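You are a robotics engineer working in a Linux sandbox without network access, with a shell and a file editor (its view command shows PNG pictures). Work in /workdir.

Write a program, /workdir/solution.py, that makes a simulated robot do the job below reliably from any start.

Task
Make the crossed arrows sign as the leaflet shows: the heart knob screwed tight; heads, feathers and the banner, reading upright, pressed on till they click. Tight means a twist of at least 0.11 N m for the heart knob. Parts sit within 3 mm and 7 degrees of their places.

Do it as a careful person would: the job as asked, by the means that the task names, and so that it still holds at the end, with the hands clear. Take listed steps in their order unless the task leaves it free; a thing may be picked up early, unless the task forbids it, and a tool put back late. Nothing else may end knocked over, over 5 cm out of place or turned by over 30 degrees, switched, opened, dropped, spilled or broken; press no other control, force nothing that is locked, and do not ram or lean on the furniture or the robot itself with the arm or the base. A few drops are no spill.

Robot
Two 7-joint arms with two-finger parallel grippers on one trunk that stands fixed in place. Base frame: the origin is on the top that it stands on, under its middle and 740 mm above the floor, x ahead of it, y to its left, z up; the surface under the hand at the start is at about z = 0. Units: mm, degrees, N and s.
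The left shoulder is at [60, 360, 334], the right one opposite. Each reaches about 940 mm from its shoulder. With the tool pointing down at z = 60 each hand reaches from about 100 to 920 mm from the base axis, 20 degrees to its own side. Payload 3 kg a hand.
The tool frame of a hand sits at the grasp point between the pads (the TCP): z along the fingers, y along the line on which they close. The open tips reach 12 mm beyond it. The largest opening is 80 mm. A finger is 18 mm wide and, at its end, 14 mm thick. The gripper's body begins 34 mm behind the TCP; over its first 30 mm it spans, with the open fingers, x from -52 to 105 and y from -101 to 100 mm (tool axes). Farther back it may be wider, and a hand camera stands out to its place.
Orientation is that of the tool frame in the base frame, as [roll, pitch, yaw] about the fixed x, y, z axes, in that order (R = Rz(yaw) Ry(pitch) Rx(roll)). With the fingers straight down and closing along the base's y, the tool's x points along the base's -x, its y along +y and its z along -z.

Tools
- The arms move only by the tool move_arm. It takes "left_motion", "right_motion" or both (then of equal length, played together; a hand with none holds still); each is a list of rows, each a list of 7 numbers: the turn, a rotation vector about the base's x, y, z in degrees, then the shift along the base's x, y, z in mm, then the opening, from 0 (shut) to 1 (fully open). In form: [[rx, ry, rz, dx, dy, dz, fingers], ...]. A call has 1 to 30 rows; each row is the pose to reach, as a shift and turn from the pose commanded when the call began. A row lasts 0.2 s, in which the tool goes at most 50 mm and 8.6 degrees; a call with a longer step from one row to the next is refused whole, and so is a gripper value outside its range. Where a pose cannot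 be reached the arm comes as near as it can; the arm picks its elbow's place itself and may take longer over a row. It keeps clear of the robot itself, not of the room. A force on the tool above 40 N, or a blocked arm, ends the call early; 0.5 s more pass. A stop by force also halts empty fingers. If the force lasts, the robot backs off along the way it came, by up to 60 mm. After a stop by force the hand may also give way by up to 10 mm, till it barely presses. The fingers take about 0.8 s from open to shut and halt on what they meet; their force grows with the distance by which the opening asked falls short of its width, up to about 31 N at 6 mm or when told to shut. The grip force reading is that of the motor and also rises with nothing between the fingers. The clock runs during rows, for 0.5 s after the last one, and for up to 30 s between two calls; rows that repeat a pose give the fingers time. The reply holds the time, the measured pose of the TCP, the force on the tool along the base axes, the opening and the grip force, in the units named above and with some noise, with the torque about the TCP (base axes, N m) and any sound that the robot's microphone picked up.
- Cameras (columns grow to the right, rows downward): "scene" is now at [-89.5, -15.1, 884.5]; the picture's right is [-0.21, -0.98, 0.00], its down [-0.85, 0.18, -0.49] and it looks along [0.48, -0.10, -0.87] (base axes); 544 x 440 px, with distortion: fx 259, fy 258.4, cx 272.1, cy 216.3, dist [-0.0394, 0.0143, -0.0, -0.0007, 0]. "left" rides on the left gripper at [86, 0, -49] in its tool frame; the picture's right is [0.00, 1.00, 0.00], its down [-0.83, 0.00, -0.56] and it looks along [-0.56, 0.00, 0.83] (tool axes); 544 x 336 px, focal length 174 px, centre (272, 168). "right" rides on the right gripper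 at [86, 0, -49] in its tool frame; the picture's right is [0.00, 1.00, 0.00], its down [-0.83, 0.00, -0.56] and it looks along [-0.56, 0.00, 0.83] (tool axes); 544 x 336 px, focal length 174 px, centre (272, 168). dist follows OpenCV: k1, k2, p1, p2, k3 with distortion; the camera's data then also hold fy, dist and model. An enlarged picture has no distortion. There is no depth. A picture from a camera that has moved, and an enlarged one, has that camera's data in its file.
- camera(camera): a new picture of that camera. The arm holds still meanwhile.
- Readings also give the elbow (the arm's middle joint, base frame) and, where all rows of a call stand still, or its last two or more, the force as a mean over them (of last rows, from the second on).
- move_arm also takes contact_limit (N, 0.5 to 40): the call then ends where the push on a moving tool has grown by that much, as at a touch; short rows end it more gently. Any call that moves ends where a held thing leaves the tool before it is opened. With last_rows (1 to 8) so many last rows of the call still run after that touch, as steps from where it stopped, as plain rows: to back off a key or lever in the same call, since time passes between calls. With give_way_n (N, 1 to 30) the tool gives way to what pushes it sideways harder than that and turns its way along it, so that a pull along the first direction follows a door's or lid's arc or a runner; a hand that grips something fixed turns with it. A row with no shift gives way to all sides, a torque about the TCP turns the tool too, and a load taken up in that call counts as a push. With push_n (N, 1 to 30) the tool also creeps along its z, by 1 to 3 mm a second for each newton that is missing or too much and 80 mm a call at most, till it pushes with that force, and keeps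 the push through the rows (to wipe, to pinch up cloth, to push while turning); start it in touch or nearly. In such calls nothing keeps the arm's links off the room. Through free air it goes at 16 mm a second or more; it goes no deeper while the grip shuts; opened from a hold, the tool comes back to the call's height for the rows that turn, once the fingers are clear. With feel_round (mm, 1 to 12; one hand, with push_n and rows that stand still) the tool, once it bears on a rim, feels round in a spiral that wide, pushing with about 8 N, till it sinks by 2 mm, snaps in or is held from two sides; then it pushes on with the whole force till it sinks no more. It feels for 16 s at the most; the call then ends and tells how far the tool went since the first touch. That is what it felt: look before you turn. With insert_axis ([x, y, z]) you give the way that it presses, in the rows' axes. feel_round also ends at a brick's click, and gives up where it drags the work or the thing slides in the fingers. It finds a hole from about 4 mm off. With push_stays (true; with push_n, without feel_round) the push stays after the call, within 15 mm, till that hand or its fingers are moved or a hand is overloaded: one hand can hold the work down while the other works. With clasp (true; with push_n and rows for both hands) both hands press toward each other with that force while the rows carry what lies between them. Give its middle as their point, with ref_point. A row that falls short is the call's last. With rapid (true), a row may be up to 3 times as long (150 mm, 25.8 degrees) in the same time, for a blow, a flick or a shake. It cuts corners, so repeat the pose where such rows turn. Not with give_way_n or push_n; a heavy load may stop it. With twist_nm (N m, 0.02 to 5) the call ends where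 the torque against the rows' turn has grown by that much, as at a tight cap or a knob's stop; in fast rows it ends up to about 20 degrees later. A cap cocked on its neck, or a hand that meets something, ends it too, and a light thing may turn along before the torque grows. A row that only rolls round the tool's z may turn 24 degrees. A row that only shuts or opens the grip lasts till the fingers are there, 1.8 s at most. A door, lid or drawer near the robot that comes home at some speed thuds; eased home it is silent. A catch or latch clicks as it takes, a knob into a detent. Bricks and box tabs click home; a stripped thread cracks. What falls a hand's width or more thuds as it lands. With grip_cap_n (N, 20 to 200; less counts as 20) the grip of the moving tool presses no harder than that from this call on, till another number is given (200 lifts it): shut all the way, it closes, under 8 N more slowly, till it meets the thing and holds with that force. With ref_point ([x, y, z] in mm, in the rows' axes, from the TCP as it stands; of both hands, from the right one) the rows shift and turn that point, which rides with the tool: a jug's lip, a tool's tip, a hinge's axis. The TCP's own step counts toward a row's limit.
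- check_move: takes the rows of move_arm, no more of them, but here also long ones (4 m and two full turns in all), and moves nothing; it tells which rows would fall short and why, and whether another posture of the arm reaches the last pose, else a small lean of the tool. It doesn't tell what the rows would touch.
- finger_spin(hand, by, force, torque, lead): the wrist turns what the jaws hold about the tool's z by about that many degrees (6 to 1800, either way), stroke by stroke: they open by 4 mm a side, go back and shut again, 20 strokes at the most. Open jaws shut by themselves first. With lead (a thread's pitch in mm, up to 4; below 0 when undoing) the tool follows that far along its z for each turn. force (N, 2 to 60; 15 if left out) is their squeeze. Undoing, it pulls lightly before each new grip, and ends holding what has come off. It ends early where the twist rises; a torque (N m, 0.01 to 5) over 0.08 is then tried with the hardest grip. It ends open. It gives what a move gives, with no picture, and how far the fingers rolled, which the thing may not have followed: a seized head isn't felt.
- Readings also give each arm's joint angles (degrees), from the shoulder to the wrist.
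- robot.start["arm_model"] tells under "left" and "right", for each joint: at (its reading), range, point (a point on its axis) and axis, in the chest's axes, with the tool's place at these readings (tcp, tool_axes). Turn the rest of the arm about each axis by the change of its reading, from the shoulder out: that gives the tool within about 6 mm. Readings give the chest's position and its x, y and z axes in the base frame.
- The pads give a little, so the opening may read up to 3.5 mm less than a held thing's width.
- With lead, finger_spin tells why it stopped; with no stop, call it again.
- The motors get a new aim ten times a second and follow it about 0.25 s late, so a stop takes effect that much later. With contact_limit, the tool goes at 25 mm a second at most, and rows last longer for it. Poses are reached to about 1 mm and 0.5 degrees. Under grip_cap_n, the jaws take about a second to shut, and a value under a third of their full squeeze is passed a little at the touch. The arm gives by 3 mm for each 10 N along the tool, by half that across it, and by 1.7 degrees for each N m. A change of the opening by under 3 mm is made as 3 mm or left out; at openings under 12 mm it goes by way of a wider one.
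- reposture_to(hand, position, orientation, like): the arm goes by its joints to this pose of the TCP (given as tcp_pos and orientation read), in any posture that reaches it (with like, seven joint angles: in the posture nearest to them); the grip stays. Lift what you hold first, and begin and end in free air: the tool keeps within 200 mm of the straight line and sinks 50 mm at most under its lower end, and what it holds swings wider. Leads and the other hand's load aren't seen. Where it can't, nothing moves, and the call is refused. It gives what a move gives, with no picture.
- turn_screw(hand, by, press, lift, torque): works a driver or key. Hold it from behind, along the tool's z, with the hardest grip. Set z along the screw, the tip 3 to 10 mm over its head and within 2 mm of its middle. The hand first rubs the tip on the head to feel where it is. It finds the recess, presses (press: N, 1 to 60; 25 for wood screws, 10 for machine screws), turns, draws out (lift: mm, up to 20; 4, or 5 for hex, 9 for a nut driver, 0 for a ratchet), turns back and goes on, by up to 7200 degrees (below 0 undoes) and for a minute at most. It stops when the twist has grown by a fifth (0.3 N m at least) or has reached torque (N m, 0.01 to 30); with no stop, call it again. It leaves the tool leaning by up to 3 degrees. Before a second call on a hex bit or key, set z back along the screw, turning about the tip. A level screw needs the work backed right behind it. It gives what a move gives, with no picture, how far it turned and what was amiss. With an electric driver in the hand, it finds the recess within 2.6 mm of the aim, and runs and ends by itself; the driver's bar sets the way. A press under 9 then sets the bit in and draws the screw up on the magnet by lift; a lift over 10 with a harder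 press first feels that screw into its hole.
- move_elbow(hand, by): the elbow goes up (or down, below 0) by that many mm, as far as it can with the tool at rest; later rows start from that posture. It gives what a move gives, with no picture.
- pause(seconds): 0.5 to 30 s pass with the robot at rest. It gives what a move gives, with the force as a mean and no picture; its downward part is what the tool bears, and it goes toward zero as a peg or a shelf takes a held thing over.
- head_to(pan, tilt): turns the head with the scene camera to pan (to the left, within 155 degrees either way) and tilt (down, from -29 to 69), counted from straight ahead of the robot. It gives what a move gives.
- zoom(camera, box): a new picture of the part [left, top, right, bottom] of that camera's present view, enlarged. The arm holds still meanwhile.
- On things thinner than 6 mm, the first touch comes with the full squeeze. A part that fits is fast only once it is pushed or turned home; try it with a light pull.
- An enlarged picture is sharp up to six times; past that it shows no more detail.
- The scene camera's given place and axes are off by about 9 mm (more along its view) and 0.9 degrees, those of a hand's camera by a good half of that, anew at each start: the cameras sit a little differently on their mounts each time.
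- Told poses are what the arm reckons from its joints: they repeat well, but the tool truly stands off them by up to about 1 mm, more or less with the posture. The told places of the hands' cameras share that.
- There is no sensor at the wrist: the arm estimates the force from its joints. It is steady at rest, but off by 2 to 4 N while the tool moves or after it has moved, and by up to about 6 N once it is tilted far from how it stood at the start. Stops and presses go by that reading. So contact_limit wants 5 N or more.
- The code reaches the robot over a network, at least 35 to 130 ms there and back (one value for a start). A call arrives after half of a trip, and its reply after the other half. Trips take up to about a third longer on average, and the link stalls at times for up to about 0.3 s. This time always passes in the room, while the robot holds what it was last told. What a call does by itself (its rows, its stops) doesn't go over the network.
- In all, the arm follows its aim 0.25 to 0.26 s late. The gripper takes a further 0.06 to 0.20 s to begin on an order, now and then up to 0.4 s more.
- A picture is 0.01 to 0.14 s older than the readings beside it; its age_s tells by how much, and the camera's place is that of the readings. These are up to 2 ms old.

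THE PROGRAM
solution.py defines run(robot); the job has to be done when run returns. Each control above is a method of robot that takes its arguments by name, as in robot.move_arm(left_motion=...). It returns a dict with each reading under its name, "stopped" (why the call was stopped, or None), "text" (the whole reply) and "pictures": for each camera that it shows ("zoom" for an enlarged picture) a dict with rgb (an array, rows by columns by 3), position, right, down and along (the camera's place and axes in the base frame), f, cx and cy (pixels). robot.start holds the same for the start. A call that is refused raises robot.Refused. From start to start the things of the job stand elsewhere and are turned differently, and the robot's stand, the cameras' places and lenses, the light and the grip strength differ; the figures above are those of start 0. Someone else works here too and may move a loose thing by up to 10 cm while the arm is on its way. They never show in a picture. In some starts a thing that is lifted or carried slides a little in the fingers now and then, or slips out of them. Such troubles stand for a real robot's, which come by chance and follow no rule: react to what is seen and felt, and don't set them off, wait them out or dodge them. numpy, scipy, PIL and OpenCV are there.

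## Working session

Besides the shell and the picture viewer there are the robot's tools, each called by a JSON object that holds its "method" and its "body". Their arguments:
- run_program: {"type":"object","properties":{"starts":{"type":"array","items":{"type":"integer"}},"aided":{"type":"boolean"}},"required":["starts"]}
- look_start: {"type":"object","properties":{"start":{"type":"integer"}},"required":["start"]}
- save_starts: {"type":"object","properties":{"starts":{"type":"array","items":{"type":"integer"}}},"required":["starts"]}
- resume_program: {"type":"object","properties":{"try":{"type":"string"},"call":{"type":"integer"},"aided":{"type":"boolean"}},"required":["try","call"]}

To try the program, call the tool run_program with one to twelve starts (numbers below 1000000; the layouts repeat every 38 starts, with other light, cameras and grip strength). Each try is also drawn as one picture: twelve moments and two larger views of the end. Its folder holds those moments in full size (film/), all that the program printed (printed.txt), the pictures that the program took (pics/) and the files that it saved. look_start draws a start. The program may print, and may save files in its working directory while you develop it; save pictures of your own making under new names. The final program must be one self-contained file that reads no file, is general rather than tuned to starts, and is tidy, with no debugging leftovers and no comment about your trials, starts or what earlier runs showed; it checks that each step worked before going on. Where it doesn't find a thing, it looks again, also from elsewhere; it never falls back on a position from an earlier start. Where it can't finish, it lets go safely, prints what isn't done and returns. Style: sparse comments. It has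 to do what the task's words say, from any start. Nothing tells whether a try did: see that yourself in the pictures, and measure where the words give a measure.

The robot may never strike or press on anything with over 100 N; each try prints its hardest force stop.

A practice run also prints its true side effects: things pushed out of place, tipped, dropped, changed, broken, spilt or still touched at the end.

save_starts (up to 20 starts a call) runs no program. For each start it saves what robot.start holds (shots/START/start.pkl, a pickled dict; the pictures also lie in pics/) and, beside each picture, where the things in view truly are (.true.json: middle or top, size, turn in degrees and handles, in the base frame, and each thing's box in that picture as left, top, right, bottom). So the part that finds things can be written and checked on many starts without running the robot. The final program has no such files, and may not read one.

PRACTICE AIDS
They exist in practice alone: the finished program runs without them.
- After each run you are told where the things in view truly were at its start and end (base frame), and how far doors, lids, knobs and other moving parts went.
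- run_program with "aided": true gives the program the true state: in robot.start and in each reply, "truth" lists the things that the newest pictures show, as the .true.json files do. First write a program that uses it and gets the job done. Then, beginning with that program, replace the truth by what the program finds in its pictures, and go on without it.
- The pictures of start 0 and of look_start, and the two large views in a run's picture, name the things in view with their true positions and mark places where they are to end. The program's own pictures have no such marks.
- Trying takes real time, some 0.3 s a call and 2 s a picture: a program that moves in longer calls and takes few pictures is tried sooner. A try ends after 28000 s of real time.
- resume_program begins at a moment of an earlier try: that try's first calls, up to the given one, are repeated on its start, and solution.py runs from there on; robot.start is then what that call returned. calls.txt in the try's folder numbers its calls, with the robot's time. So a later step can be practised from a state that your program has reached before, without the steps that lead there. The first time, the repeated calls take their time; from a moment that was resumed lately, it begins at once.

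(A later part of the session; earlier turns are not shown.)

View /workdir/dev/v.png

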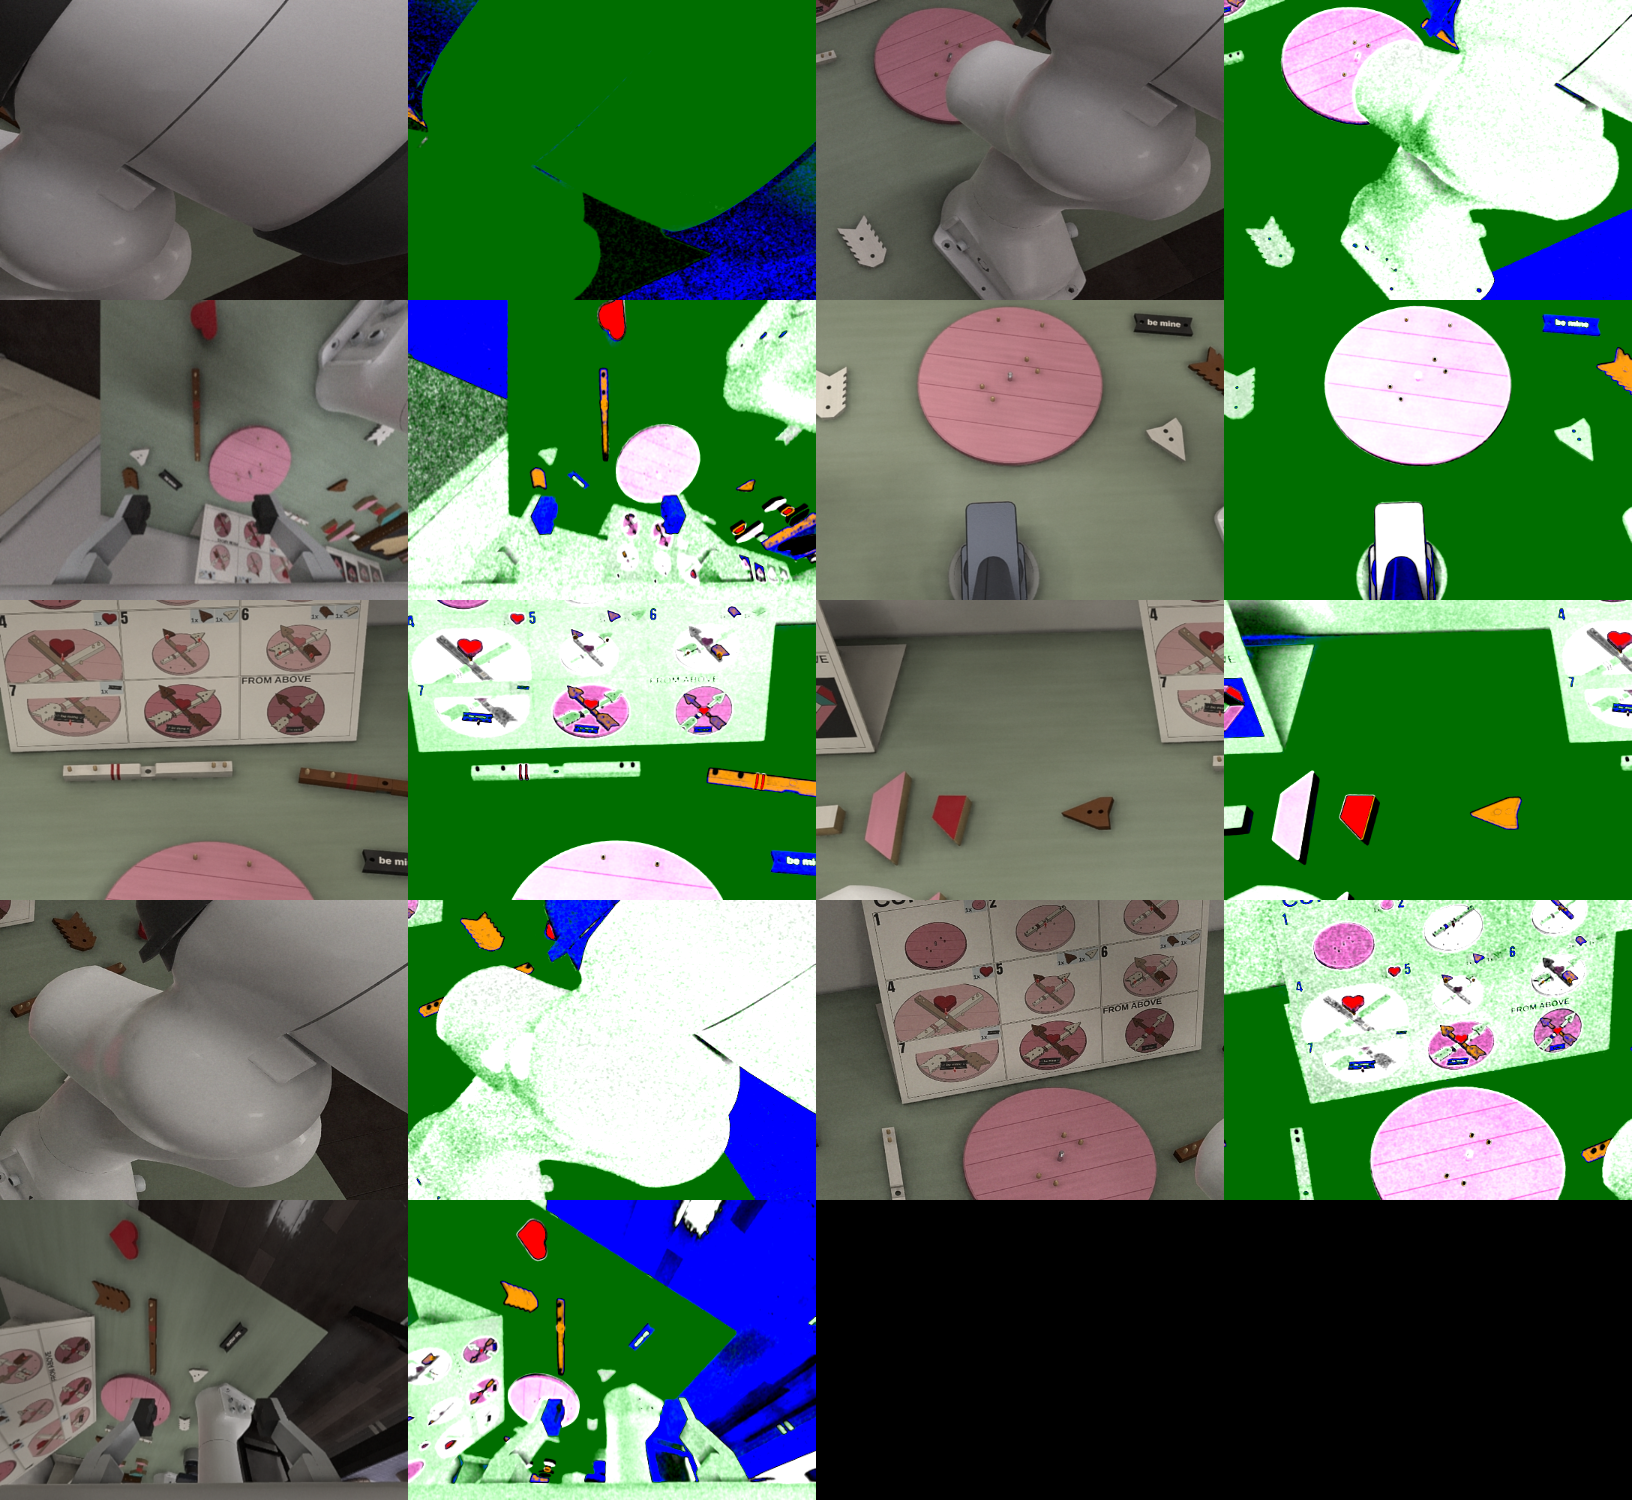

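```bash
cd /workdir; ls; ls dev dev/src runs; wc dev/src/*
```

```text
__pycache__
dev
pics
runs
shots
solution.py
start0
dev:
dbg.py
geo.py
kin0.py
lib0.py
m0.png
m1.png
m2.png
m2.py
m3.png
m3.py
mk.sh
mont.py
pre0.py
src
survey.py
t1.py
t10.py
t2.py
t3.py
t4.py
t5.py
t6.py
t7.py
t8.py
t9.py
v.png
v2.png
vis.py
x1.py
x2.py
x3.py

dev/src:
a_geom.py
b_shapes.py
c_fit.py
d_find.py
e_arm.py
f_drive.py

runs:
002_start1
004_start0
005_start0
006_start8
007_start0
008_start0
009_start0
010_start0
011_start0
012_start0
013_start0
014_start16
015_start111
015_start41
015_start49
015_start56
015_start62
015_start72
016_start36
016_start41
   85   260  1989 dev/src/a_geom.py
  103   785  5651 dev/src/b_shapes.py
  139   942  7234 dev/src/c_fit.py
   31   219  1713 dev/src/d_find.py
  122  1049  7001 dev/src/e_arm.py
  180   948  8620 dev/src/f_drive.py
  660  4203 32208 total
```

```bash
cd /workdir; cat dev/src/a_geom.py dev/src/b_shapes.py dev/src/c_fit.py dev/src/d_find.py
```

```text
"""Assembles the crossed arrows sign. Units: mm, degrees, N. Poses are 4x4 matrices in the base frame."""
import itertools

import cv2
import numpy as np
from numpy.linalg import inv, norm
from scipy import ndimage, optimize
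from scipy.spatial.transform import Rotation


class Trouble(Exception):
    """A step did not work out."""


# ---------------------------------------------------------------- poses

def frame(x=0.0, y=0.0, z=0.0, yaw=0.0, pitch=0.0, roll=0.0):
    T = np.eye(4)
    T[:3, :3] = Rotation.from_euler('xyz', [roll, pitch, yaw], degrees=True).as_matrix()
    T[:3, 3] = x, y, z
    return T


def tool(x=0.0, y=0.0, z=0.0, yaw=0.0, tilt=0.0):
    """Fingers down, the camera looking toward yaw; a positive tilt turns the camera downward."""
    return frame(x, y, z, yaw, tilt) @ np.diag([-1.0, 1.0, -1.0, 1.0])


def twist(d):
    T = np.eye(4)
    T[:3, :3] = Rotation.from_rotvec(d[3:], degrees=True).as_matrix()
    T[:3, 3] = d[:3]
    return T


def untwist(T):
    return np.r_[T[:3, 3], Rotation.from_matrix(T[:3, :3]).as_rotvec(degrees=True)]


def apply(T, points):
    return np.asarray(points, float) @ T[:3, :3].T + T[:3, 3]


def raised(T, dz):
    return frame(z=dz) @ T


def at_height(T, z):
    return raised(T, z - T[2, 3])


def heading(T):
    return np.degrees(np.arctan2(T[1, 0], T[0, 0]))


def lean(T):
    return np.degrees(np.arccos(np.clip(T[2, 2], -1, 1)))


def wrap(angle):
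    return (angle + 180) % 360 - 180


def apart(A, B):
    d = untwist(inv(A) @ B)
    return norm(d[:3]), norm(d[3:])


def unit(v):
    return v / np.maximum(norm(v, axis=-1, keepdims=True), 1e-9)


def arc(x, y, r, a0=0, a1=360, n=16):
    a = np.radians(np.linspace(a0, a1, n, endpoint=a1 - a0 < 360))
    return np.c_[x + r * np.cos(a), y + r * np.sin(a)]


def box(x0, x1, y0, y1):
    return np.array([(x0, y0), (x1, y0), (x1, y1), (x0, y1)], float)


def mirrored(half):
    return np.array(list(half) + [(x, -y) for x, y in half[::-1] if y], float)


# ---------------------------------------------------------------- shapes

class Shape:
    """Upright slabs with holes, tapered pegs and painted lines; gives edge samples and a solid test."""
    CELL = 0.4

    def __init__(self, slabs, holes=(), pegs=(), lines=(), step=1.5):
        self.slabs, self.holes, self.pegs, self.step = slabs, holes, pegs, step
        outline = np.vstack([poly for poly, _, _ in slabs])
        self.low, self.high = outline.min(0) - 2, outline.max(0) + 2
        self.radius = norm(outline, axis=1).max()
        size = np.ceil((self.high - self.low) / self.CELL).astype(int)
        self.top = np.full(size[::-1], -1.0, np.float32)
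        self.bottom = np.full(size[::-1], 99.0, np.float32)
        for poly, z0, z1 in slabs:
            mask = np.zeros(size[::-1], np.uint8)
            cv2.fillPoly(mask, [np.int32(((poly - self.low) / self.CELL - 0.5) * 16)], 1, shift=4)
            self.top[mask > 0] = np.maximum(self.top[mask > 0], z1)
            self.bottom[mask > 0] = np.minimum(self.bottom[mask > 0], z0)
        y, x = (np.indices(self.top.shape) + 0.5) * self.CELL + self.low[::-1, None, None]
        for px, py, _, z1, r, tip, taper in pegs:
            d = np.hypot(x - px, y - py)
            self.top = np.where(d < r + 0.2, z1 - taper * np.clip((d - tip) / (r - tip), 0, 1), self.top)
        self.top, self.bottom = ndimage.minimum_filter(self.top, 3), ndimage.maximum_filter(self.bottom, 3)
        self.height = float(self.top.max())
        segments = list(lines)
        for poly, z0, z1 in slabs:
            for a, b, c in zip(np.roll(poly, 1, 0), poly, np.roll(poly, -1, 0)):
                segments += [((*b, z), (*c, z)) for z in (z0, z1)]
                if unit(b - a) @ unit(c - b) < 0.6:
                    segments.append(((*b, z0), (*b, z1)))
        rings = list(holes)
        for px, py, z0, z1, r, tip, _ in pegs:
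            rings += [(px, py, z0, r), (px, py, z1, tip)]
        self.points, self.tangents = self.sample(segments)
        for px, py, z, r in rings:
            ring = np.c_[arc(0, 0, 1, n=int(6 + 5 * r)), np.zeros(int(6 + 5 * r))]
            self.points = np.vstack([self.points, ring * r + (px, py, z)])
            self.tangents = np.vstack([self.tangents, np.cross([0, 0, 1], ring)])
        self.corners = np.vstack([np.c_[poly, np.full(len(poly), z)] for poly, *zs in slabs for z in zs])

    def sample(self, segments, step=None):
        points, tangents = [], []
        for a, b in np.array(segments, float):
            n = max(1, round(norm(b - a) / (step or self.step)))
            points.append(a + np.outer((np.arange(n) + 0.5) / n, b - a))
            tangents.append(np.tile(unit(b - a), (n, 1)))
        return np.vstack(points), np.vstack(tangents)

    def edges(self, eye):
        """Edge samples as seen from eye (own frame), with the flanks of the pegs."""
        flanks = []
        for px, py, z0, z1, r, tip, taper in self.pegs:
            toward = np.r_[eye[:2] - (px, py), 0]
            if norm(toward) > 0.4 * abs(eye[2] - z1):
                for side in np.outer([1, -1], np.cross([0, 0, 1], unit(toward))):
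                    flanks.append((side * r + (px, py, z0), side * r + (px, py, z1 - taper)))
        if not flanks:
            return self.points, self.tangents
        points, tangents = self.sample(flanks, 0.8)
        return np.vstack([self.points, points]), np.vstack([self.tangents, tangents])

    def contains(self, points):
        cell = np.floor((points[..., :2] - self.low) / self.CELL).astype(int)
        i, j = cell[..., 1].clip(0, self.top.shape[0] - 1), cell[..., 0].clip(0, self.top.shape[1] - 1)
        return (points[..., 2] < self.top[i, j] - 0.25) & (points[..., 2] > self.bottom[i, j] + 0.25)


def feather_outline():
    notches = [(x - 10.5 * k, y) for k in range(5) for x, y in ((19.3, 22), (20.9, 18.3), (17.5, 18.3), (13.5, 22))]
    return mirrored([(38, 8), (24, 22), *notches, (-38, 22), (-24, 0)])


def heart_outline(x=11.57, y=7.43, r=13.43, tip=-24.08):
    first = np.degrees(np.arctan2(tip - y, -x) + np.arccos(r / np.hypot(x, y - tip)))
    lobe = arc(x, y, r, first, np.degrees(np.arccos(-x / r)), 24)
    return np.vstack([[(0, tip)], lobe, lobe[-2::-1] * (-1, 1)])


def shaft_shape(lap_low, lap_high):
    slabs = [(box(-100, -8.45, -7.9, 7.9), 0, 14), (box(8.45, 100, -7.9, 7.9), 0, 14), (box(-8.45, 8.45, -7.9, 7.9), lap_low, lap_high)]
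    stripes = [((x, -8, 14), (x, 8, 14)) for x in (-43.9, -40.25, -36.9, -33.25)]
    pegs = [(x, 0, 14, 23.2, 2.5, 1, 2.5) for x in (-92, -62, 78, 91)]
    return Shape(slabs, [(0, 0, lap_high, 3.55)], pegs, stripes)


def sign_shape():
    guides = apply(frame(yaw=45), [(x, y, 0) for x in (-36, 36) for y in (-11.6, 11.6)])
    pegs = [(x, y, 18, 27, 3, 1.2, 2.5) for x, y, _ in guides]
    pegs += [(x, -92, 18, 27, 2.5, 1, 2.5) for x in (-30, 30)] + [(0, 0, 18, 41, 3, 2.25, 1)]
    planks = [((-w, y + d, 18), (w, y + d, 18))
              for y, w in ((-70.5, 92), (-23.5, 112), (23.5, 112), (70.5, 92)) for d in (-0.66, 0.66)]
    return Shape([(arc(0, 0, 120, n=180), 0, 15.6), (arc(0, 0, 118.7, n=180), 15.6, 18)], (), pegs, planks, 4)


SIGN = sign_shape()
WHITE_SHAFT, BROWN_SHAFT = shaft_shape(0, 7), shaft_shape(7, 14)
HEAD = Shape([(mirrored([(29, 0), (-15, 22), (-29, 22), (-25, 0)]), 0, 10)], [(x, 0, 10, 3.1) for x in (-17.5, -4.5)])
FEATHER = Shape([(feather_outline(), 0, 10)], [(x, 0, 10, 3.1) for x in (-7, 23)])
BANNER = Shape([(mirrored([(36.3, 0), (40, 14), (-40, 14), (-36.3, 0)]), 0, 10)], [(x, 0, 10, 3.1) for x in (-30, 30)])
KNOB = Shape([(heart_outline(), 12, 26), (arc(0, 0, 12, n=40), 0, 12)])


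# ---------------------------------------------------------------- pictures

class View:
    """An undistorted picture with its camera; hand holds the tool's pose and opening, for hiding fingers."""

    def __init__(self, picture, mount=np.eye(4), hand=None):
        self.rgb, self.f, self.hand = np.asarray(picture['rgb'], np.float32), picture['f'], hand
        self.centre = np.array([picture['cx'], picture['cy']]) - 0.5
        self.size = np.array(self.rgb.shape[1::-1])
        if 'dist' in picture:
            K = np.array([[self.f, 0, self.centre[0]], [0, picture['fy'], self.centre[1]], [0, 0, 1]])
            plain = K.copy()
            plain[1, 1] = self.f
            self.rgb = cv2.undistort(self.rgb, K, np.asarray(picture['dist'], float), None, plain)
        self.told = np.eye(4)
        self.told[:3, :3] = Rotation.from_matrix(np.c_[picture['right'], picture['down'], picture['along']]).as_matrix()
        self.told[:3, 3] = picture['position']
        self.place(mount)

    def place(self, mount):
        self.pose = self.told @ mount
        self.eye = self.pose[:3, 3]

    def depth(self, points):
        return (points - self.eye) @ self.pose[:3, 2]

    def project(self, points):
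        local = (points - self.eye) @ self.pose[:3, :3]
        return self.centre + self.f * local[..., :2] / np.maximum(local[..., 2:], 1)

    def shows(self, pixels, margin=1):
        return ((pixels >= margin) & (pixels <= self.size - 1 - margin)).all(-1)

    def behind_fingers(self, points):
        if self.hand is None:
            return np.zeros(points.shape[:-1], bool)
        to_tool, half = inv(self.hand[0]), self.hand[1] / 2
        eye = apply(to_tool, self.eye)
        ray = apply(to_tool, points) - eye
        hidden = ray[..., 2] < 0.2 * -ray[..., 0]
        for x in (11, 0, -11):
            t = (x - eye[0]) / np.minimum(ray[..., 0], -1e-6)
            y, z = np.abs(eye[1] + t * ray[..., 1]), eye[2] + t * ray[..., 2]
            back = np.maximum(0, -z)
            hidden |= (t < 1) & (z < 13.5) & (y > half - 1.5 + 0.5 * np.maximum(0, back - 14)) & (y < half + 18 + back)
        return hidden

    def hidden(self, points, things):
        hidden = self.behind_fingers(points)
        for shape, T in things:
            start, eye = apply(inv(T), points), apply(inv(T), self.eye)
            ray = unit(eye - start)
            ray[np.abs(ray) < 1e-6] = 1e-6
            spans = (np.array([[*shape.low, 0], [*shape.high, shape.height]])[:, None] - start) / ray
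            near, far = np.maximum(spans.min(0).max(1), 0.6), spans.max(0).min(1)
            steps = near[:, None] + (far - near)[:, None] * np.linspace(0, 1, 28) ** 1.5
            hidden |= (far > near) & shape.contains(start[:, None] + steps[..., None] * ray[:, None]).any(1)
        return hidden


def edge_peaks(view, pixels, normals, span, keep=5):
    """The strongest colour steps along each normal: offsets in pixels, and strengths from 0 to 1."""
    stride = max(0.5, span / 24)
    offsets = np.arange(-np.ceil(span / stride) - 2, np.ceil(span / stride) + 3) * stride
    image = cv2.GaussianBlur(view.rgb, (0, 0), max(0.7, stride))
    profile = 0
    for side in (-2, 0, 2):
        at = (pixels + side * stride * normals[:, ::-1] * (1, -1))[:, None] + offsets[:, None] * normals[:, None]
        profile = profile + cv2.remap(image, at.astype(np.float32), None, cv2.INTER_CUBIC, borderMode=cv2.BORDER_REPLICATE) / 3
    step = norm(profile[:, 2:] - profile[:, :-2], axis=2) / (profile[:, 1:-1].mean(2) + 40)
    a, b, c = step[:, :-2], step[:, 1:-1], step[:, 2:]
    where = offsets[2:-2] + stride * 0.5 * ((a - c) / np.minimum(a - 2 * b + c, -1e-9)).clip(-1, 1)
    floor = 2 * np.median(step)
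    strength = np.where((b >= a) & (b > c), np.maximum(b - floor, 0), 0)
    best = np.argsort(-strength, 1)[:, :keep]
    strength = np.take_along_axis(strength, best, 1)
    return np.take_along_axis(where, best, 1), strength / (strength + 0.05)


def measure_edges(shape, T, views, others, reach):
    """Per visible edge sample: how it shifts with the pose, the steps near it (all in mm), and a pixel's size."""
    found = []
    for view in views:
        local, tangents = shape.edges(apply(inv(T), view.eye))
        points = apply(T, local)
        pixels = view.project(points)
        along = view.project(apply(T, local + 0.1 * tangents)) - pixels
        pixel = np.maximum(view.depth(points), 1) / view.f
        use = view.shows(pixels, 3) & (norm(along, axis=1) * pixel > 0.025)
        use[use] = ~view.hidden(points[use], [(shape, T), *others])
        if use.sum() < 5:
            continue
        local, pixels, pixel = local[use], pixels[use], pixel[use]
        normals = unit(along[use])[:, ::-1] * (1, -1)
        slopes = [((view.project(apply(T @ twist(d), local)) - pixels) * normals).sum(1) * pixel * 100 for d in np.eye(6) / 100]
        where, strength = edge_peaks(view, pixels, normals, max(3, reach / np.median(pixel)))
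        found.append((np.transpose(slopes), where * pixel[:, None], strength, pixel))
    if not found:
        return None
    return [np.concatenate(column) for column in zip(*found)]


def fit(shape, T, views, spread, others=(), reach=5.0):
    """Moves the shape onto the pictures' edges. spread: the doubt per axis of the first guess (0 fixes it).

    Returns the pose and the share of visible edges that the pictures bear out.
    """
    spread = np.array(spread, float)
    free, guess, score = spread > 0, T, 0.0
    for turn, span in enumerate(s for s in (reach, 3.0, 1.5, 0.8) if s <= reach):
        edges = measure_edges(shape, T, views, others, 1.5 * span)
        if edges is None:
            return guess, 0.0
        slopes, where, strength, pixel = edges
        slopes, so_far = slopes[:, free], untwist(inv(guess) @ T)[free]
        d, widths = np.zeros(free.sum()), np.geomspace(span / 2, span / 5, 6)
        if turn == 0 and reach >= 3:
            grid = np.linspace(-span, span, 11)
            trials = np.zeros((11 ** 3, 6))
            trials[:, [0, 1, 5]] = np.array(list(itertools.product(grid, repeat=3))) * (1, 1, 57 / shape.radius)
            trials, thin = trials[:, free], slice(None, None, max(1, len(where) // 250))
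            miss = ((trials @ slopes[thin].T)[..., None] - where[thin]) / (span / 5 + pixel[thin, None] / 2)
            d = trials[(strength[thin] * np.exp(-miss ** 2 / 2)).max(2).sum(1).argmax()]
            widths = np.geomspace(span / 4, span / 6, 6)
        for width in widths:
            miss = (where - (slopes @ d)[:, None]) / np.maximum(width, 0.6 * pixel)[:, None]
            odds = strength * np.exp(-miss ** 2 / 2)
            aim = (odds * where).sum(1) / (odds.sum(1) + 1e-9)
            weight = odds.sum(1) / (odds.sum(1) + 0.15) / (0.3 ** 2 + pixel ** 2)
            prior = spread[free] ** -2.0
            d = np.linalg.solve(slopes.T * weight @ slopes + np.diag(prior), slopes.T * weight @ aim - prior * so_far)
        move = np.zeros(6)
        move[free] = d
        T = T @ twist(move)
        near = np.abs(where - (slopes @ d)[:, None]) < np.maximum(0.35, pixel)[:, None]
        score = ((strength > 0.15) & near).any(1).sum() / max(len(where), 40)
    return T, score


# ---------------------------------------------------------------- finding things

def shades(view):
    """Per pixel, against the table's own colour: redness, blueness and brightness, all as logarithms."""
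    logs = np.log(cv2.GaussianBlur(view.rgb, (0, 0), 0.8).clip(0, 255) + 8)
    tones = np.dstack([logs[..., 0] - logs[..., 1], logs[..., 2] - logs[..., 1], logs.mean(2)])
    lit = tones[::2, ::2][tones[::2, ::2, 2] > 3.9]
    counts, reds, blues = np.histogram2d(lit[:, 0], lit[:, 1], np.arange(-0.6, 0.6, 0.01))
    counts = ndimage.gaussian_filter(counts, 2)
    peaks = np.argwhere((counts == ndimage.maximum_filter(counts, 7)) & (counts >= 0.08 * counts.max()))
    i, j = peaks[peaks.sum(1).argmin()]
    table = lit[norm(lit[:, :2] - (reds[i], blues[j]), axis=1) < 0.05]
    return tones - np.median(table, 0) if len(table) else tones


def colours(tones):
    """Per pixel, how far it looks like each material, from 0 to 1."""
    red, blue, bright = np.moveaxis(tones, -1, 0)

    def over(value, limit, soft):
        return np.clip((value - limit) / soft / 2 + 0.5, 0, 1)

    grey = over(-red, -0.42, 0.08) * over(red + blue, 0.13, 0.06) * over(blue, -0.03, 0.05)
    return {'table': over(-np.hypot(red, blue), -0.12, 0.04) * over(bright, -1.0, 0.2) * over(-bright, -0.55, 0.15),
            'white': grey * over(bright, -0.3, 0.2),
            'black': over(-red, -0.42, 0.08) * over(-bright, 0.7, 0.15) * over(red + blue, 0.05, 0.1),
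            'brown': over(red, 0.38, 0.08) * over(-red, -1.05, 0.1) * over(-blue, -0.02, 0.06),
            'red': over(red, 0.9, 0.12) * over(blue, 0.05, 0.08),
            'pink': over(red, 0.35, 0.08) * over(-red, -0.9, 0.1) * over(blue, 0.15, 0.06)}
```

```bash
cd /workdir; cat dev/src/e_arm.py dev/src/f_drive.py
```

```text
# ---------------------------------------------------------------- arms

LINKS = [(0, 333, 0), (0, 0, -90), (0, 316, 90), (82.5, 0, 90), (-82.5, 384, -90), (0, 0, 90), (88, 0, 90)]
SENSE = {'right': np.array([1, 1, 1, -1, 1, -1, 1]), 'left': np.array([-1, 1, -1, -1, -1, -1, -1])}
ZERO = {'right': np.array([0, 0, 0, 0, 0, 180, 45]), 'left': np.array([0, 0, 0, 0, 0, 180, -45])}
# Spheres that cover an arm: link (7 is the tool, 8 its fingers), centre, radius.
BALLS = np.array([
    (0, 0, -30, 0, 56), (0, 0, -75, 0, 54), (0, 0, 0, -110, 58), (0, 0, 0, -170, 57),
    (1, 0, 0, 30, 56), (1, 0, 0, 75, 54), (1, 0, -110, 0, 56), (1, 0, -170, 0, 56),
    (2, 0, 0, -60, 52), (2, 0, 0, -100, 58), (2, 80, 60, 0, 52), (2, 80, 20, 0, 52),
    (3, 0, 0, 20, 52), (3, 0, 0, 60, 52), (3, -80, 95, 0, 55), (3, -80, 60, 0, 52),
    (4, 0, 0, -220, 54), (4, 0, 45, -180, 42), (4, 0, 80, -130, 32), (4, 0, 90, -80, 34), (4, 0, 80, 0, 50), (4, 0, 45, 0, 50),
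    (5, 0, 0, 0, 48), (5, 88, 35, 0, 47), (5, 88, -15, 0, 47), (6, 0, 0, 75, 45), (6, 42, 42, 82, 26),
    *[(7, 0, y, z, 22) for y in (-82, -42, 0, 42, 82) for z in (-56, -95)],
    (7, 93, 0, -69, 27), (7, 55, 0, -85, 18), (7, -40, 0, -68, 23),
    *[(8, 0, y, z, 11) for y in (-44, 44) for z in (1, -22)]], float)
BALL_LINK = BALLS[:, 0].astype(int)
MAST = np.array([(0, 0, 15, 52), (35, 0, 40, 36), (35, 0, 90, 36), *[(5 - 0.13 * z, 0, z, 38) for z in range(100, 950, 50)]])


def gaps(a, b):
    """The least gap between two sets of spheres, for each posture."""
    return (norm(a[..., :, None, :3] - b[..., None, :, :3], axis=-1) - a[..., :, None, 3] - b[..., None, :, 3]).min((-1, -2))


class Room:
    """The wall ahead and the leaflets that lean toward it. Until they are seen, both count as near."""
    YS = np.arange(-1000, 1001, 10)

    def __init__(self):
        self.wall, self.foot = 680.0, np.full(len(self.YS), 450.0)

    def clearance(self, balls):
        x, y, z, r = np.moveaxis(balls, -1, 0)
        gap = self.wall - x
        for side in (0, -20, 20, -50, 50):
            foot = self.foot[np.clip(np.round((y + side - self.YS[0]) / 10).astype(int), 0, len(self.YS) - 1)]
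            ramp = np.maximum(0.81 * (foot - x) + 0.58 * z, z - 275)
            gap = np.minimum(gap, np.where(side, np.hypot(np.maximum(ramp, 0), side), ramp))
        return (gap - r).min(-1)


class Chain:
    """Kinematics and clearances of one arm."""

    def __init__(self, side, start, room):
        model, chest = start['arm_model'][side], np.array(start['chest position'], float)
        self.side, self.room = side, room
        self.shoulder = np.array(model['point'][0]) + chest
        self.low, self.high = np.array(model['range'], float).T
        self.flange = np.eye(4)
        tcp = np.eye(4)
        tcp[:3, :3], tcp[:3, 3] = np.transpose(model['tool_axes']), np.array(model['tcp']) + chest
        self.flange = inv(self.frames(model['at'])[0, 6]) @ tcp
        foot = [(0, 0, 0, 72), (0, 0, 50, 63), (0, 0, 100, 59), (-80, 0, 45, 70), (-50, 55, 0, 42), (-50, -55, 0, 42)]
        self.foot = np.array(foot) + (*self.shoulder[:2], 0, 0)
        self.fixed = np.vstack([self.foot, MAST])

    def frames(self, joints):
        q = np.radians(np.atleast_2d(joints) * SENSE[self.side] + ZERO[self.side])
        T, out = frame(*self.shoulder[:2], self.shoulder[2] - LINKS[0][1]), []
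        for angle, (a, d, alpha) in zip(q.T, LINKS):
            turn = np.tile(frame(z=d), (len(q), 1, 1))
            turn[:, 0, 0] = turn[:, 1, 1] = np.cos(angle)
            turn[:, 1, 0], turn[:, 0, 1] = np.sin(angle), -np.sin(angle)
            T = T @ frame(a, roll=alpha) @ turn
            out.append(T)
        return np.stack(out + [T @ self.flange], 1)

    def solve(self, T, step=6):
        """All postures for a tool pose, sampled over the last joint."""
        x7, y7, z7, p7 = (T @ inv(self.flange))[:3].T
        q7 = np.radians(np.arange(-162, 163, step))
        x6 = np.outer(np.cos(q7), x7) - np.outer(np.sin(q7), y7)
        z6 = np.outer(np.sin(q7), x7) + np.outer(np.cos(q7), y7)
        reach = p7 - 88 * x6 - self.shoulder
        L, v = norm(reach, axis=1), unit(reach)
        a, b, da, db = np.hypot(316, 82.5), np.hypot(384, 82.5), np.arctan2(82.5, 316), np.arctan2(82.5, 384)
        found = []
        with np.errstate(invalid='ignore', divide='ignore'):
            q4 = np.arccos((a * a + b * b - L * L) / (2 * a * b)) - np.pi - da - db
            g = np.arccos((b * b + L * L - a * a) / (2 * b * L)) + db
            vx, vz = (v * x6).sum(1), v @ z7
            for wrist in (1, -1):
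                t = np.arctan2(vx, vz) + wrist * np.arccos(np.cos(g) / np.hypot(vx, vz))
                z5 = np.cos(t)[:, None] * z7 + np.sin(t)[:, None] * x6
                x4 = unit(z5 * np.cos(g)[:, None] - v)
                q5 = np.arctan2((z6 * x4).sum(1), (z6 * np.cross(x4, z5)).sum(1))
                x3 = x4 * np.cos(q4)[:, None] - z5 * np.sin(q4)[:, None]
                z3 = x4 * np.sin(q4)[:, None] + z5 * np.cos(q4)[:, None]
                for shoulder in (1, -1):
                    q1 = np.arctan2(shoulder * z3[:, 1], shoulder * z3[:, 0])
                    q2 = shoulder * np.arccos(z3[:, 2].clip(-1, 1))
                    z2 = np.c_[-np.sin(q1), np.cos(q1), 0 * q1]
                    q3 = np.arctan2((x3 * z2).sum(1), (x3 * np.cross(z2, z3)).sum(1))
                    found.append(np.c_[q1, q2, q3, q4, q5, (np.pi - t + 0.5) % (2 * np.pi) - 0.5, q7])
        q = (np.degrees(np.vstack(found)) - ZERO[self.side]) * SENSE[self.side]
        return q[((q > self.low + 1) & (q < self.high - 1)).all(1)]

    def balls(self, joints):
        F = self.frames(joints)[:, np.minimum(BALL_LINK, 7)]
        centres = np.einsum('nkij,kj->nki', F[..., :3, :3], BALLS[:, 1:4]) + F[..., :3, 3]
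        return np.concatenate([centres, np.broadcast_to(BALLS[:, 4:], centres.shape[:2] + (1,))], -1)

    def clearances(self, joints, other, floor=0.0):
        """Per posture: the gap to the robot itself, and to the room."""
        balls = self.balls(joints)
        outer, hand = balls[:, BALL_LINK >= 2], balls[:, BALL_LINK >= 7]
        own = np.min([gaps(outer, np.vstack([self.fixed, other])), gaps(balls[:, 19:], balls[:, :8]), gaps(hand, balls[:, 14:22])], 0)
        above = (balls[..., 2] - balls[..., 3])[:, (BALL_LINK >= 2) & (BALL_LINK < (9 if floor else 8))].min(1) - floor
        return own, np.minimum(self.room.clearance(outer), above)

    def strain(self, joints, other):
        """How awkward each posture is; infinite where it collides."""
        own, room = self.clearances(joints, other)
        slack = np.minimum(joints - self.low, self.high - joints)
        cost = (np.maximum(0, 1 - slack / 20) ** 2).sum(1) * 3 + ((joints[:, [2, 4]] / 90) ** 2).sum(1) * 0.5
        cost += np.maximum(0, 1 - own / 45) ** 2 * 4 + np.maximum(0, 1 - room / 30) ** 2 * 4
        cost += np.maximum(0, 1 - joints[:, 3] / 50) ** 2 * 10
        return np.where((own > 8) & (room > 8), cost, np.inf)


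def between(A, B, share):
    T = A @ twist(untwist(inv(A) @ B) * share)
    T[:3, 3] = A[:3, 3] + share * (B[:3, 3] - A[:3, 3])
    return T


class Arm:
    """Moves one arm and takes its pictures. Every move is counted from the measured pose."""
    FLOOR = 62

    def __init__(self, robot, side, room):
        self.robot, self.side, self.other = robot, side, None
        self.chain = Chain(side, robot.start, room)
        self.base = self.chain.shoulder[:2]
        self.mount, self.calibrated, self.opening = np.eye(4), False, 80.0
        self.dice = np.random.default_rng(0)
        self.read(robot.start)

    def read(self, reply):
        self.pose = frame(*reply[self.side + '_tcp_pos'], *reply[self.side + '_orientation'][::-1])
        self.joints = np.array(reply[self.side + '_joint angles'], float)
        self.force = np.array(reply[self.side + '_wrist_force'], float)
        self.moment = np.array(reply[self.side + '_moment'], float)
        self.width = reply[self.side + '_width']

    def call(self, name, **arguments):
        reply = getattr(self.robot, name)(**arguments)
        self.read(reply)
        self.other.read(reply)
        return reply

    def rest(self, seconds=0.5):
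        return self.call('pause', seconds=seconds)

    def obstacle(self):
        return self.other.chain.balls(self.other.joints)[0].tolist() + self.other.chain.foot.tolist()

    def postures(self, T):
        joints = self.chain.solve(T)
        if not len(joints):
            return joints, np.zeros(0)
        cost = self.chain.strain(joints, self.obstacle())
        return joints[cost < np.inf], cost[cost < np.inf]

    def ease(self, *poses):
        """The strain of the best posture at the worst of these poses."""
        return max(self.postures(T)[1].min(initial=np.inf) for T in poses)

    def rows(self, start, poses):
        turns = Rotation.from_matrix([T[:3, :3] @ start[:3, :3].T for T in poses]).as_rotvec(degrees=True)
        shifts = [T[:3, 3] - start[:3, 3] for T in poses]
        return {self.side + '_motion': np.c_[turns, shifts, np.full(len(poses), self.opening / 80)].tolist()}

    def steps(self, way, speed, spin):
        """Cuts a way into calls, each a list of poses that starts and ends gently."""
        sizes = [max(mm / speed, degrees / spin, 1e-6) for mm, degrees in map(apart, way, way[1:])]
        marks = np.r_[0, np.cumsum(sizes)]
        cuts = np.linspace(0, marks[-1], int(marks[-1] // 20) + 2)
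        for a, b in zip(cuts, cuts[1:]):
            pace = np.r_[0.5, np.ones(int(b - a)), 0.5] if b - a > 1 else np.ones(1)
            index = np.interp(a + (b - a) * np.cumsum(pace) / pace.sum(), marks, np.arange(len(way))).clip(0, len(way) - 1 - 1e-9)
            yield [between(way[int(i)], way[int(i) + 1], i % 1) for i in index]

    def glide(self, *way, speed=30.0, spin=7.0, **options):
        """Follows straight lines through the poses; returns the last reply, early if it was stopped."""
        start = self.pose
        for poses in self.steps([start, *way], speed, spin):
            reply = self.call('move_arm', **self.rows(start, poses), **options)
            if reply['stopped']:
                break
            start = poses[-1]
        return reply

    def go(self, *way, speed=30.0, within=1.5):
        """A move through free air that has to arrive."""
        stopped = self.glide(*way, speed=speed)['stopped']
        for _ in range(4):
            mm, degrees = apart(self.pose, way[-1])
            if stopped or mm > 15 or max(mm, 1.5 * degrees) < within:
                break
            stopped = self.glide(way[-1], speed=speed)['stopped']
        mm, degrees = apart(self.pose, way[-1])
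        if stopped or max(mm, degrees) > max(within, 1.5):
            raise Trouble(f'the {self.side} hand did not arrive ({stopped or "out of reach"})')

    def can_follow(self, *way):
        way = [self.pose, *way]
        try:
            return 'would fall short' not in self.robot.check_move(**self.long_rows(way))['text']
        except self.robot.Refused:
            return False

    def long_rows(self, way):
        rows = self.rows(way[0], way[1:])
        turns = np.array(rows[self.side + '_motion'])
        for before, row in zip(turns, turns[1:]):
            other_way = row[:3] - 360 * unit(row[:3])
            if norm(other_way - before[:3]) < norm(row[:3] - before[:3]):
                row[:3] = other_way
        return {self.side + '_motion': turns.tolist()}

    def grip(self, opening):
        self.opening = float(np.clip(opening, 0, 80))
        self.call('move_arm', **self.rows(self.pose, [self.pose] * 2))

    def route(self, goal, margin):
        """Postures to pass through so that straight joint moves stay clear; None if none are found."""
        start, other = self.joints, self.obstacle()
        own, room = self.chain.clearances(np.array([start, goal]), other, self.FLOOR)

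        def clear(a, b):
            t = np.linspace(0, 1, int(np.abs(b - a).max() / 4) + 3)[:, None]
            near_own, near_room = self.chain.clearances(a + t * (b - a), other, self.FLOOR)
            return near_own.min() > min(margin, own.min() - 2) and near_room.min() > min(15, room.min() - 2)

        if clear(start, goal):
            return [goal]
        for scatter, count in itertools.product((15, 30, 50), (1, 2)):
            middles = start + np.outer((np.arange(count) + 1) / (count + 1), goal - start)
            vias = (middles + self.dice.normal(0, scatter, (60, 1, 7))).clip(self.chain.low + 5, self.chain.high - 5)
            for via in sorted(vias, key=lambda via: norm(via - middles)):
                if all(map(clear, [start, *via], [*via, goal])):
                    return [*via, goal]
        return None

    def swing(self, goal):
        """A straight joint move, in pieces along which the tool strays little."""
        path = self.chain.frames(self.joints + np.linspace(0, 1, 11)[:, None] * (goal - self.joints))[:, 7]
        ends = path[[0, -1], :3, 3]
        stray = norm(path[:, :3, 3] - np.linspace(*ends, 11), axis=1).max()
        if stray > 150 or path[:, 2, 3].min() < ends[:, 2].min() - 35:
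            self.swing((self.joints + goal) / 2)
            return self.swing(goal)
        angles = Rotation.from_matrix(path[-1, :3, :3]).as_euler('xyz', degrees=True)
        reply = self.call('reposture_to', hand=self.side, position=ends[1].tolist(), orientation=angles.tolist(), like=goal.tolist())
        if reply['stopped']:
            raise Trouble(f'the {self.side} arm was stopped ({reply["stopped"]})')

    def travel(self, goal, like=None):
        """Takes the hand to a pose in free air by its joints, in an easy posture."""
        if self.pose[2, 3] < 95:
            self.glide(at_height(self.pose, 100))
        joints, cost = self.postures(goal)
        if len(joints):
            cost = cost + norm(joints - self.joints, axis=1) / 200 if like is None else norm(joints - like, axis=1) / 20 + cost / 4
        for margin in (20, 35, 50, 20, 35):
            if not np.isfinite(cost).any():
                break
            choice = joints[cost.argmin()]
            cost[norm(joints - choice, axis=1) < (1 if margin == 20 else 30)] = np.inf
            try:
                for posture in self.route(choice, margin) or ():
                    self.swing(posture)
            except self.robot.Refused:
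                continue
            if max(apart(self.pose, goal)) < 5:
                return
        raise Trouble(f'the {self.side} arm found no way')

    def picture(self, points=None):
        """The hand camera's whole picture, or the enlarged part of it that holds these points."""
        hand = (self.pose, self.width)
        if points is None:
            self.lens = View(self.robot.camera(camera=self.side)['pictures'][self.side], self.mount, hand)
            self.lens_offset = inv(self.pose) @ self.lens.told
            return self.lens
        self.lens.told = self.pose @ self.lens_offset
        self.lens.place(self.mount)
        return View(enlarged(self.robot, self.side, self.lens, points), self.mount, hand)


def enlarged(robot, camera, whole, points):
    pixels = whole.project(np.asarray(points, float)).clip(0, whole.size)
    low, high = pixels.min(0), pixels.max(0)
    half = whole.size / 2 * np.clip(((high - low + 8) / whole.size).max(), 1 / 6, 1)
    middle = ((low + high) / 2).clip(half, whole.size - half)
    corners = np.r_[np.floor(middle - half), np.ceil(middle + half)].clip(0, np.tile(whole.size, 2))
    return robot.zoom(camera=camera, box=[int(c) for c in corners])['pictures']['zoom']
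```

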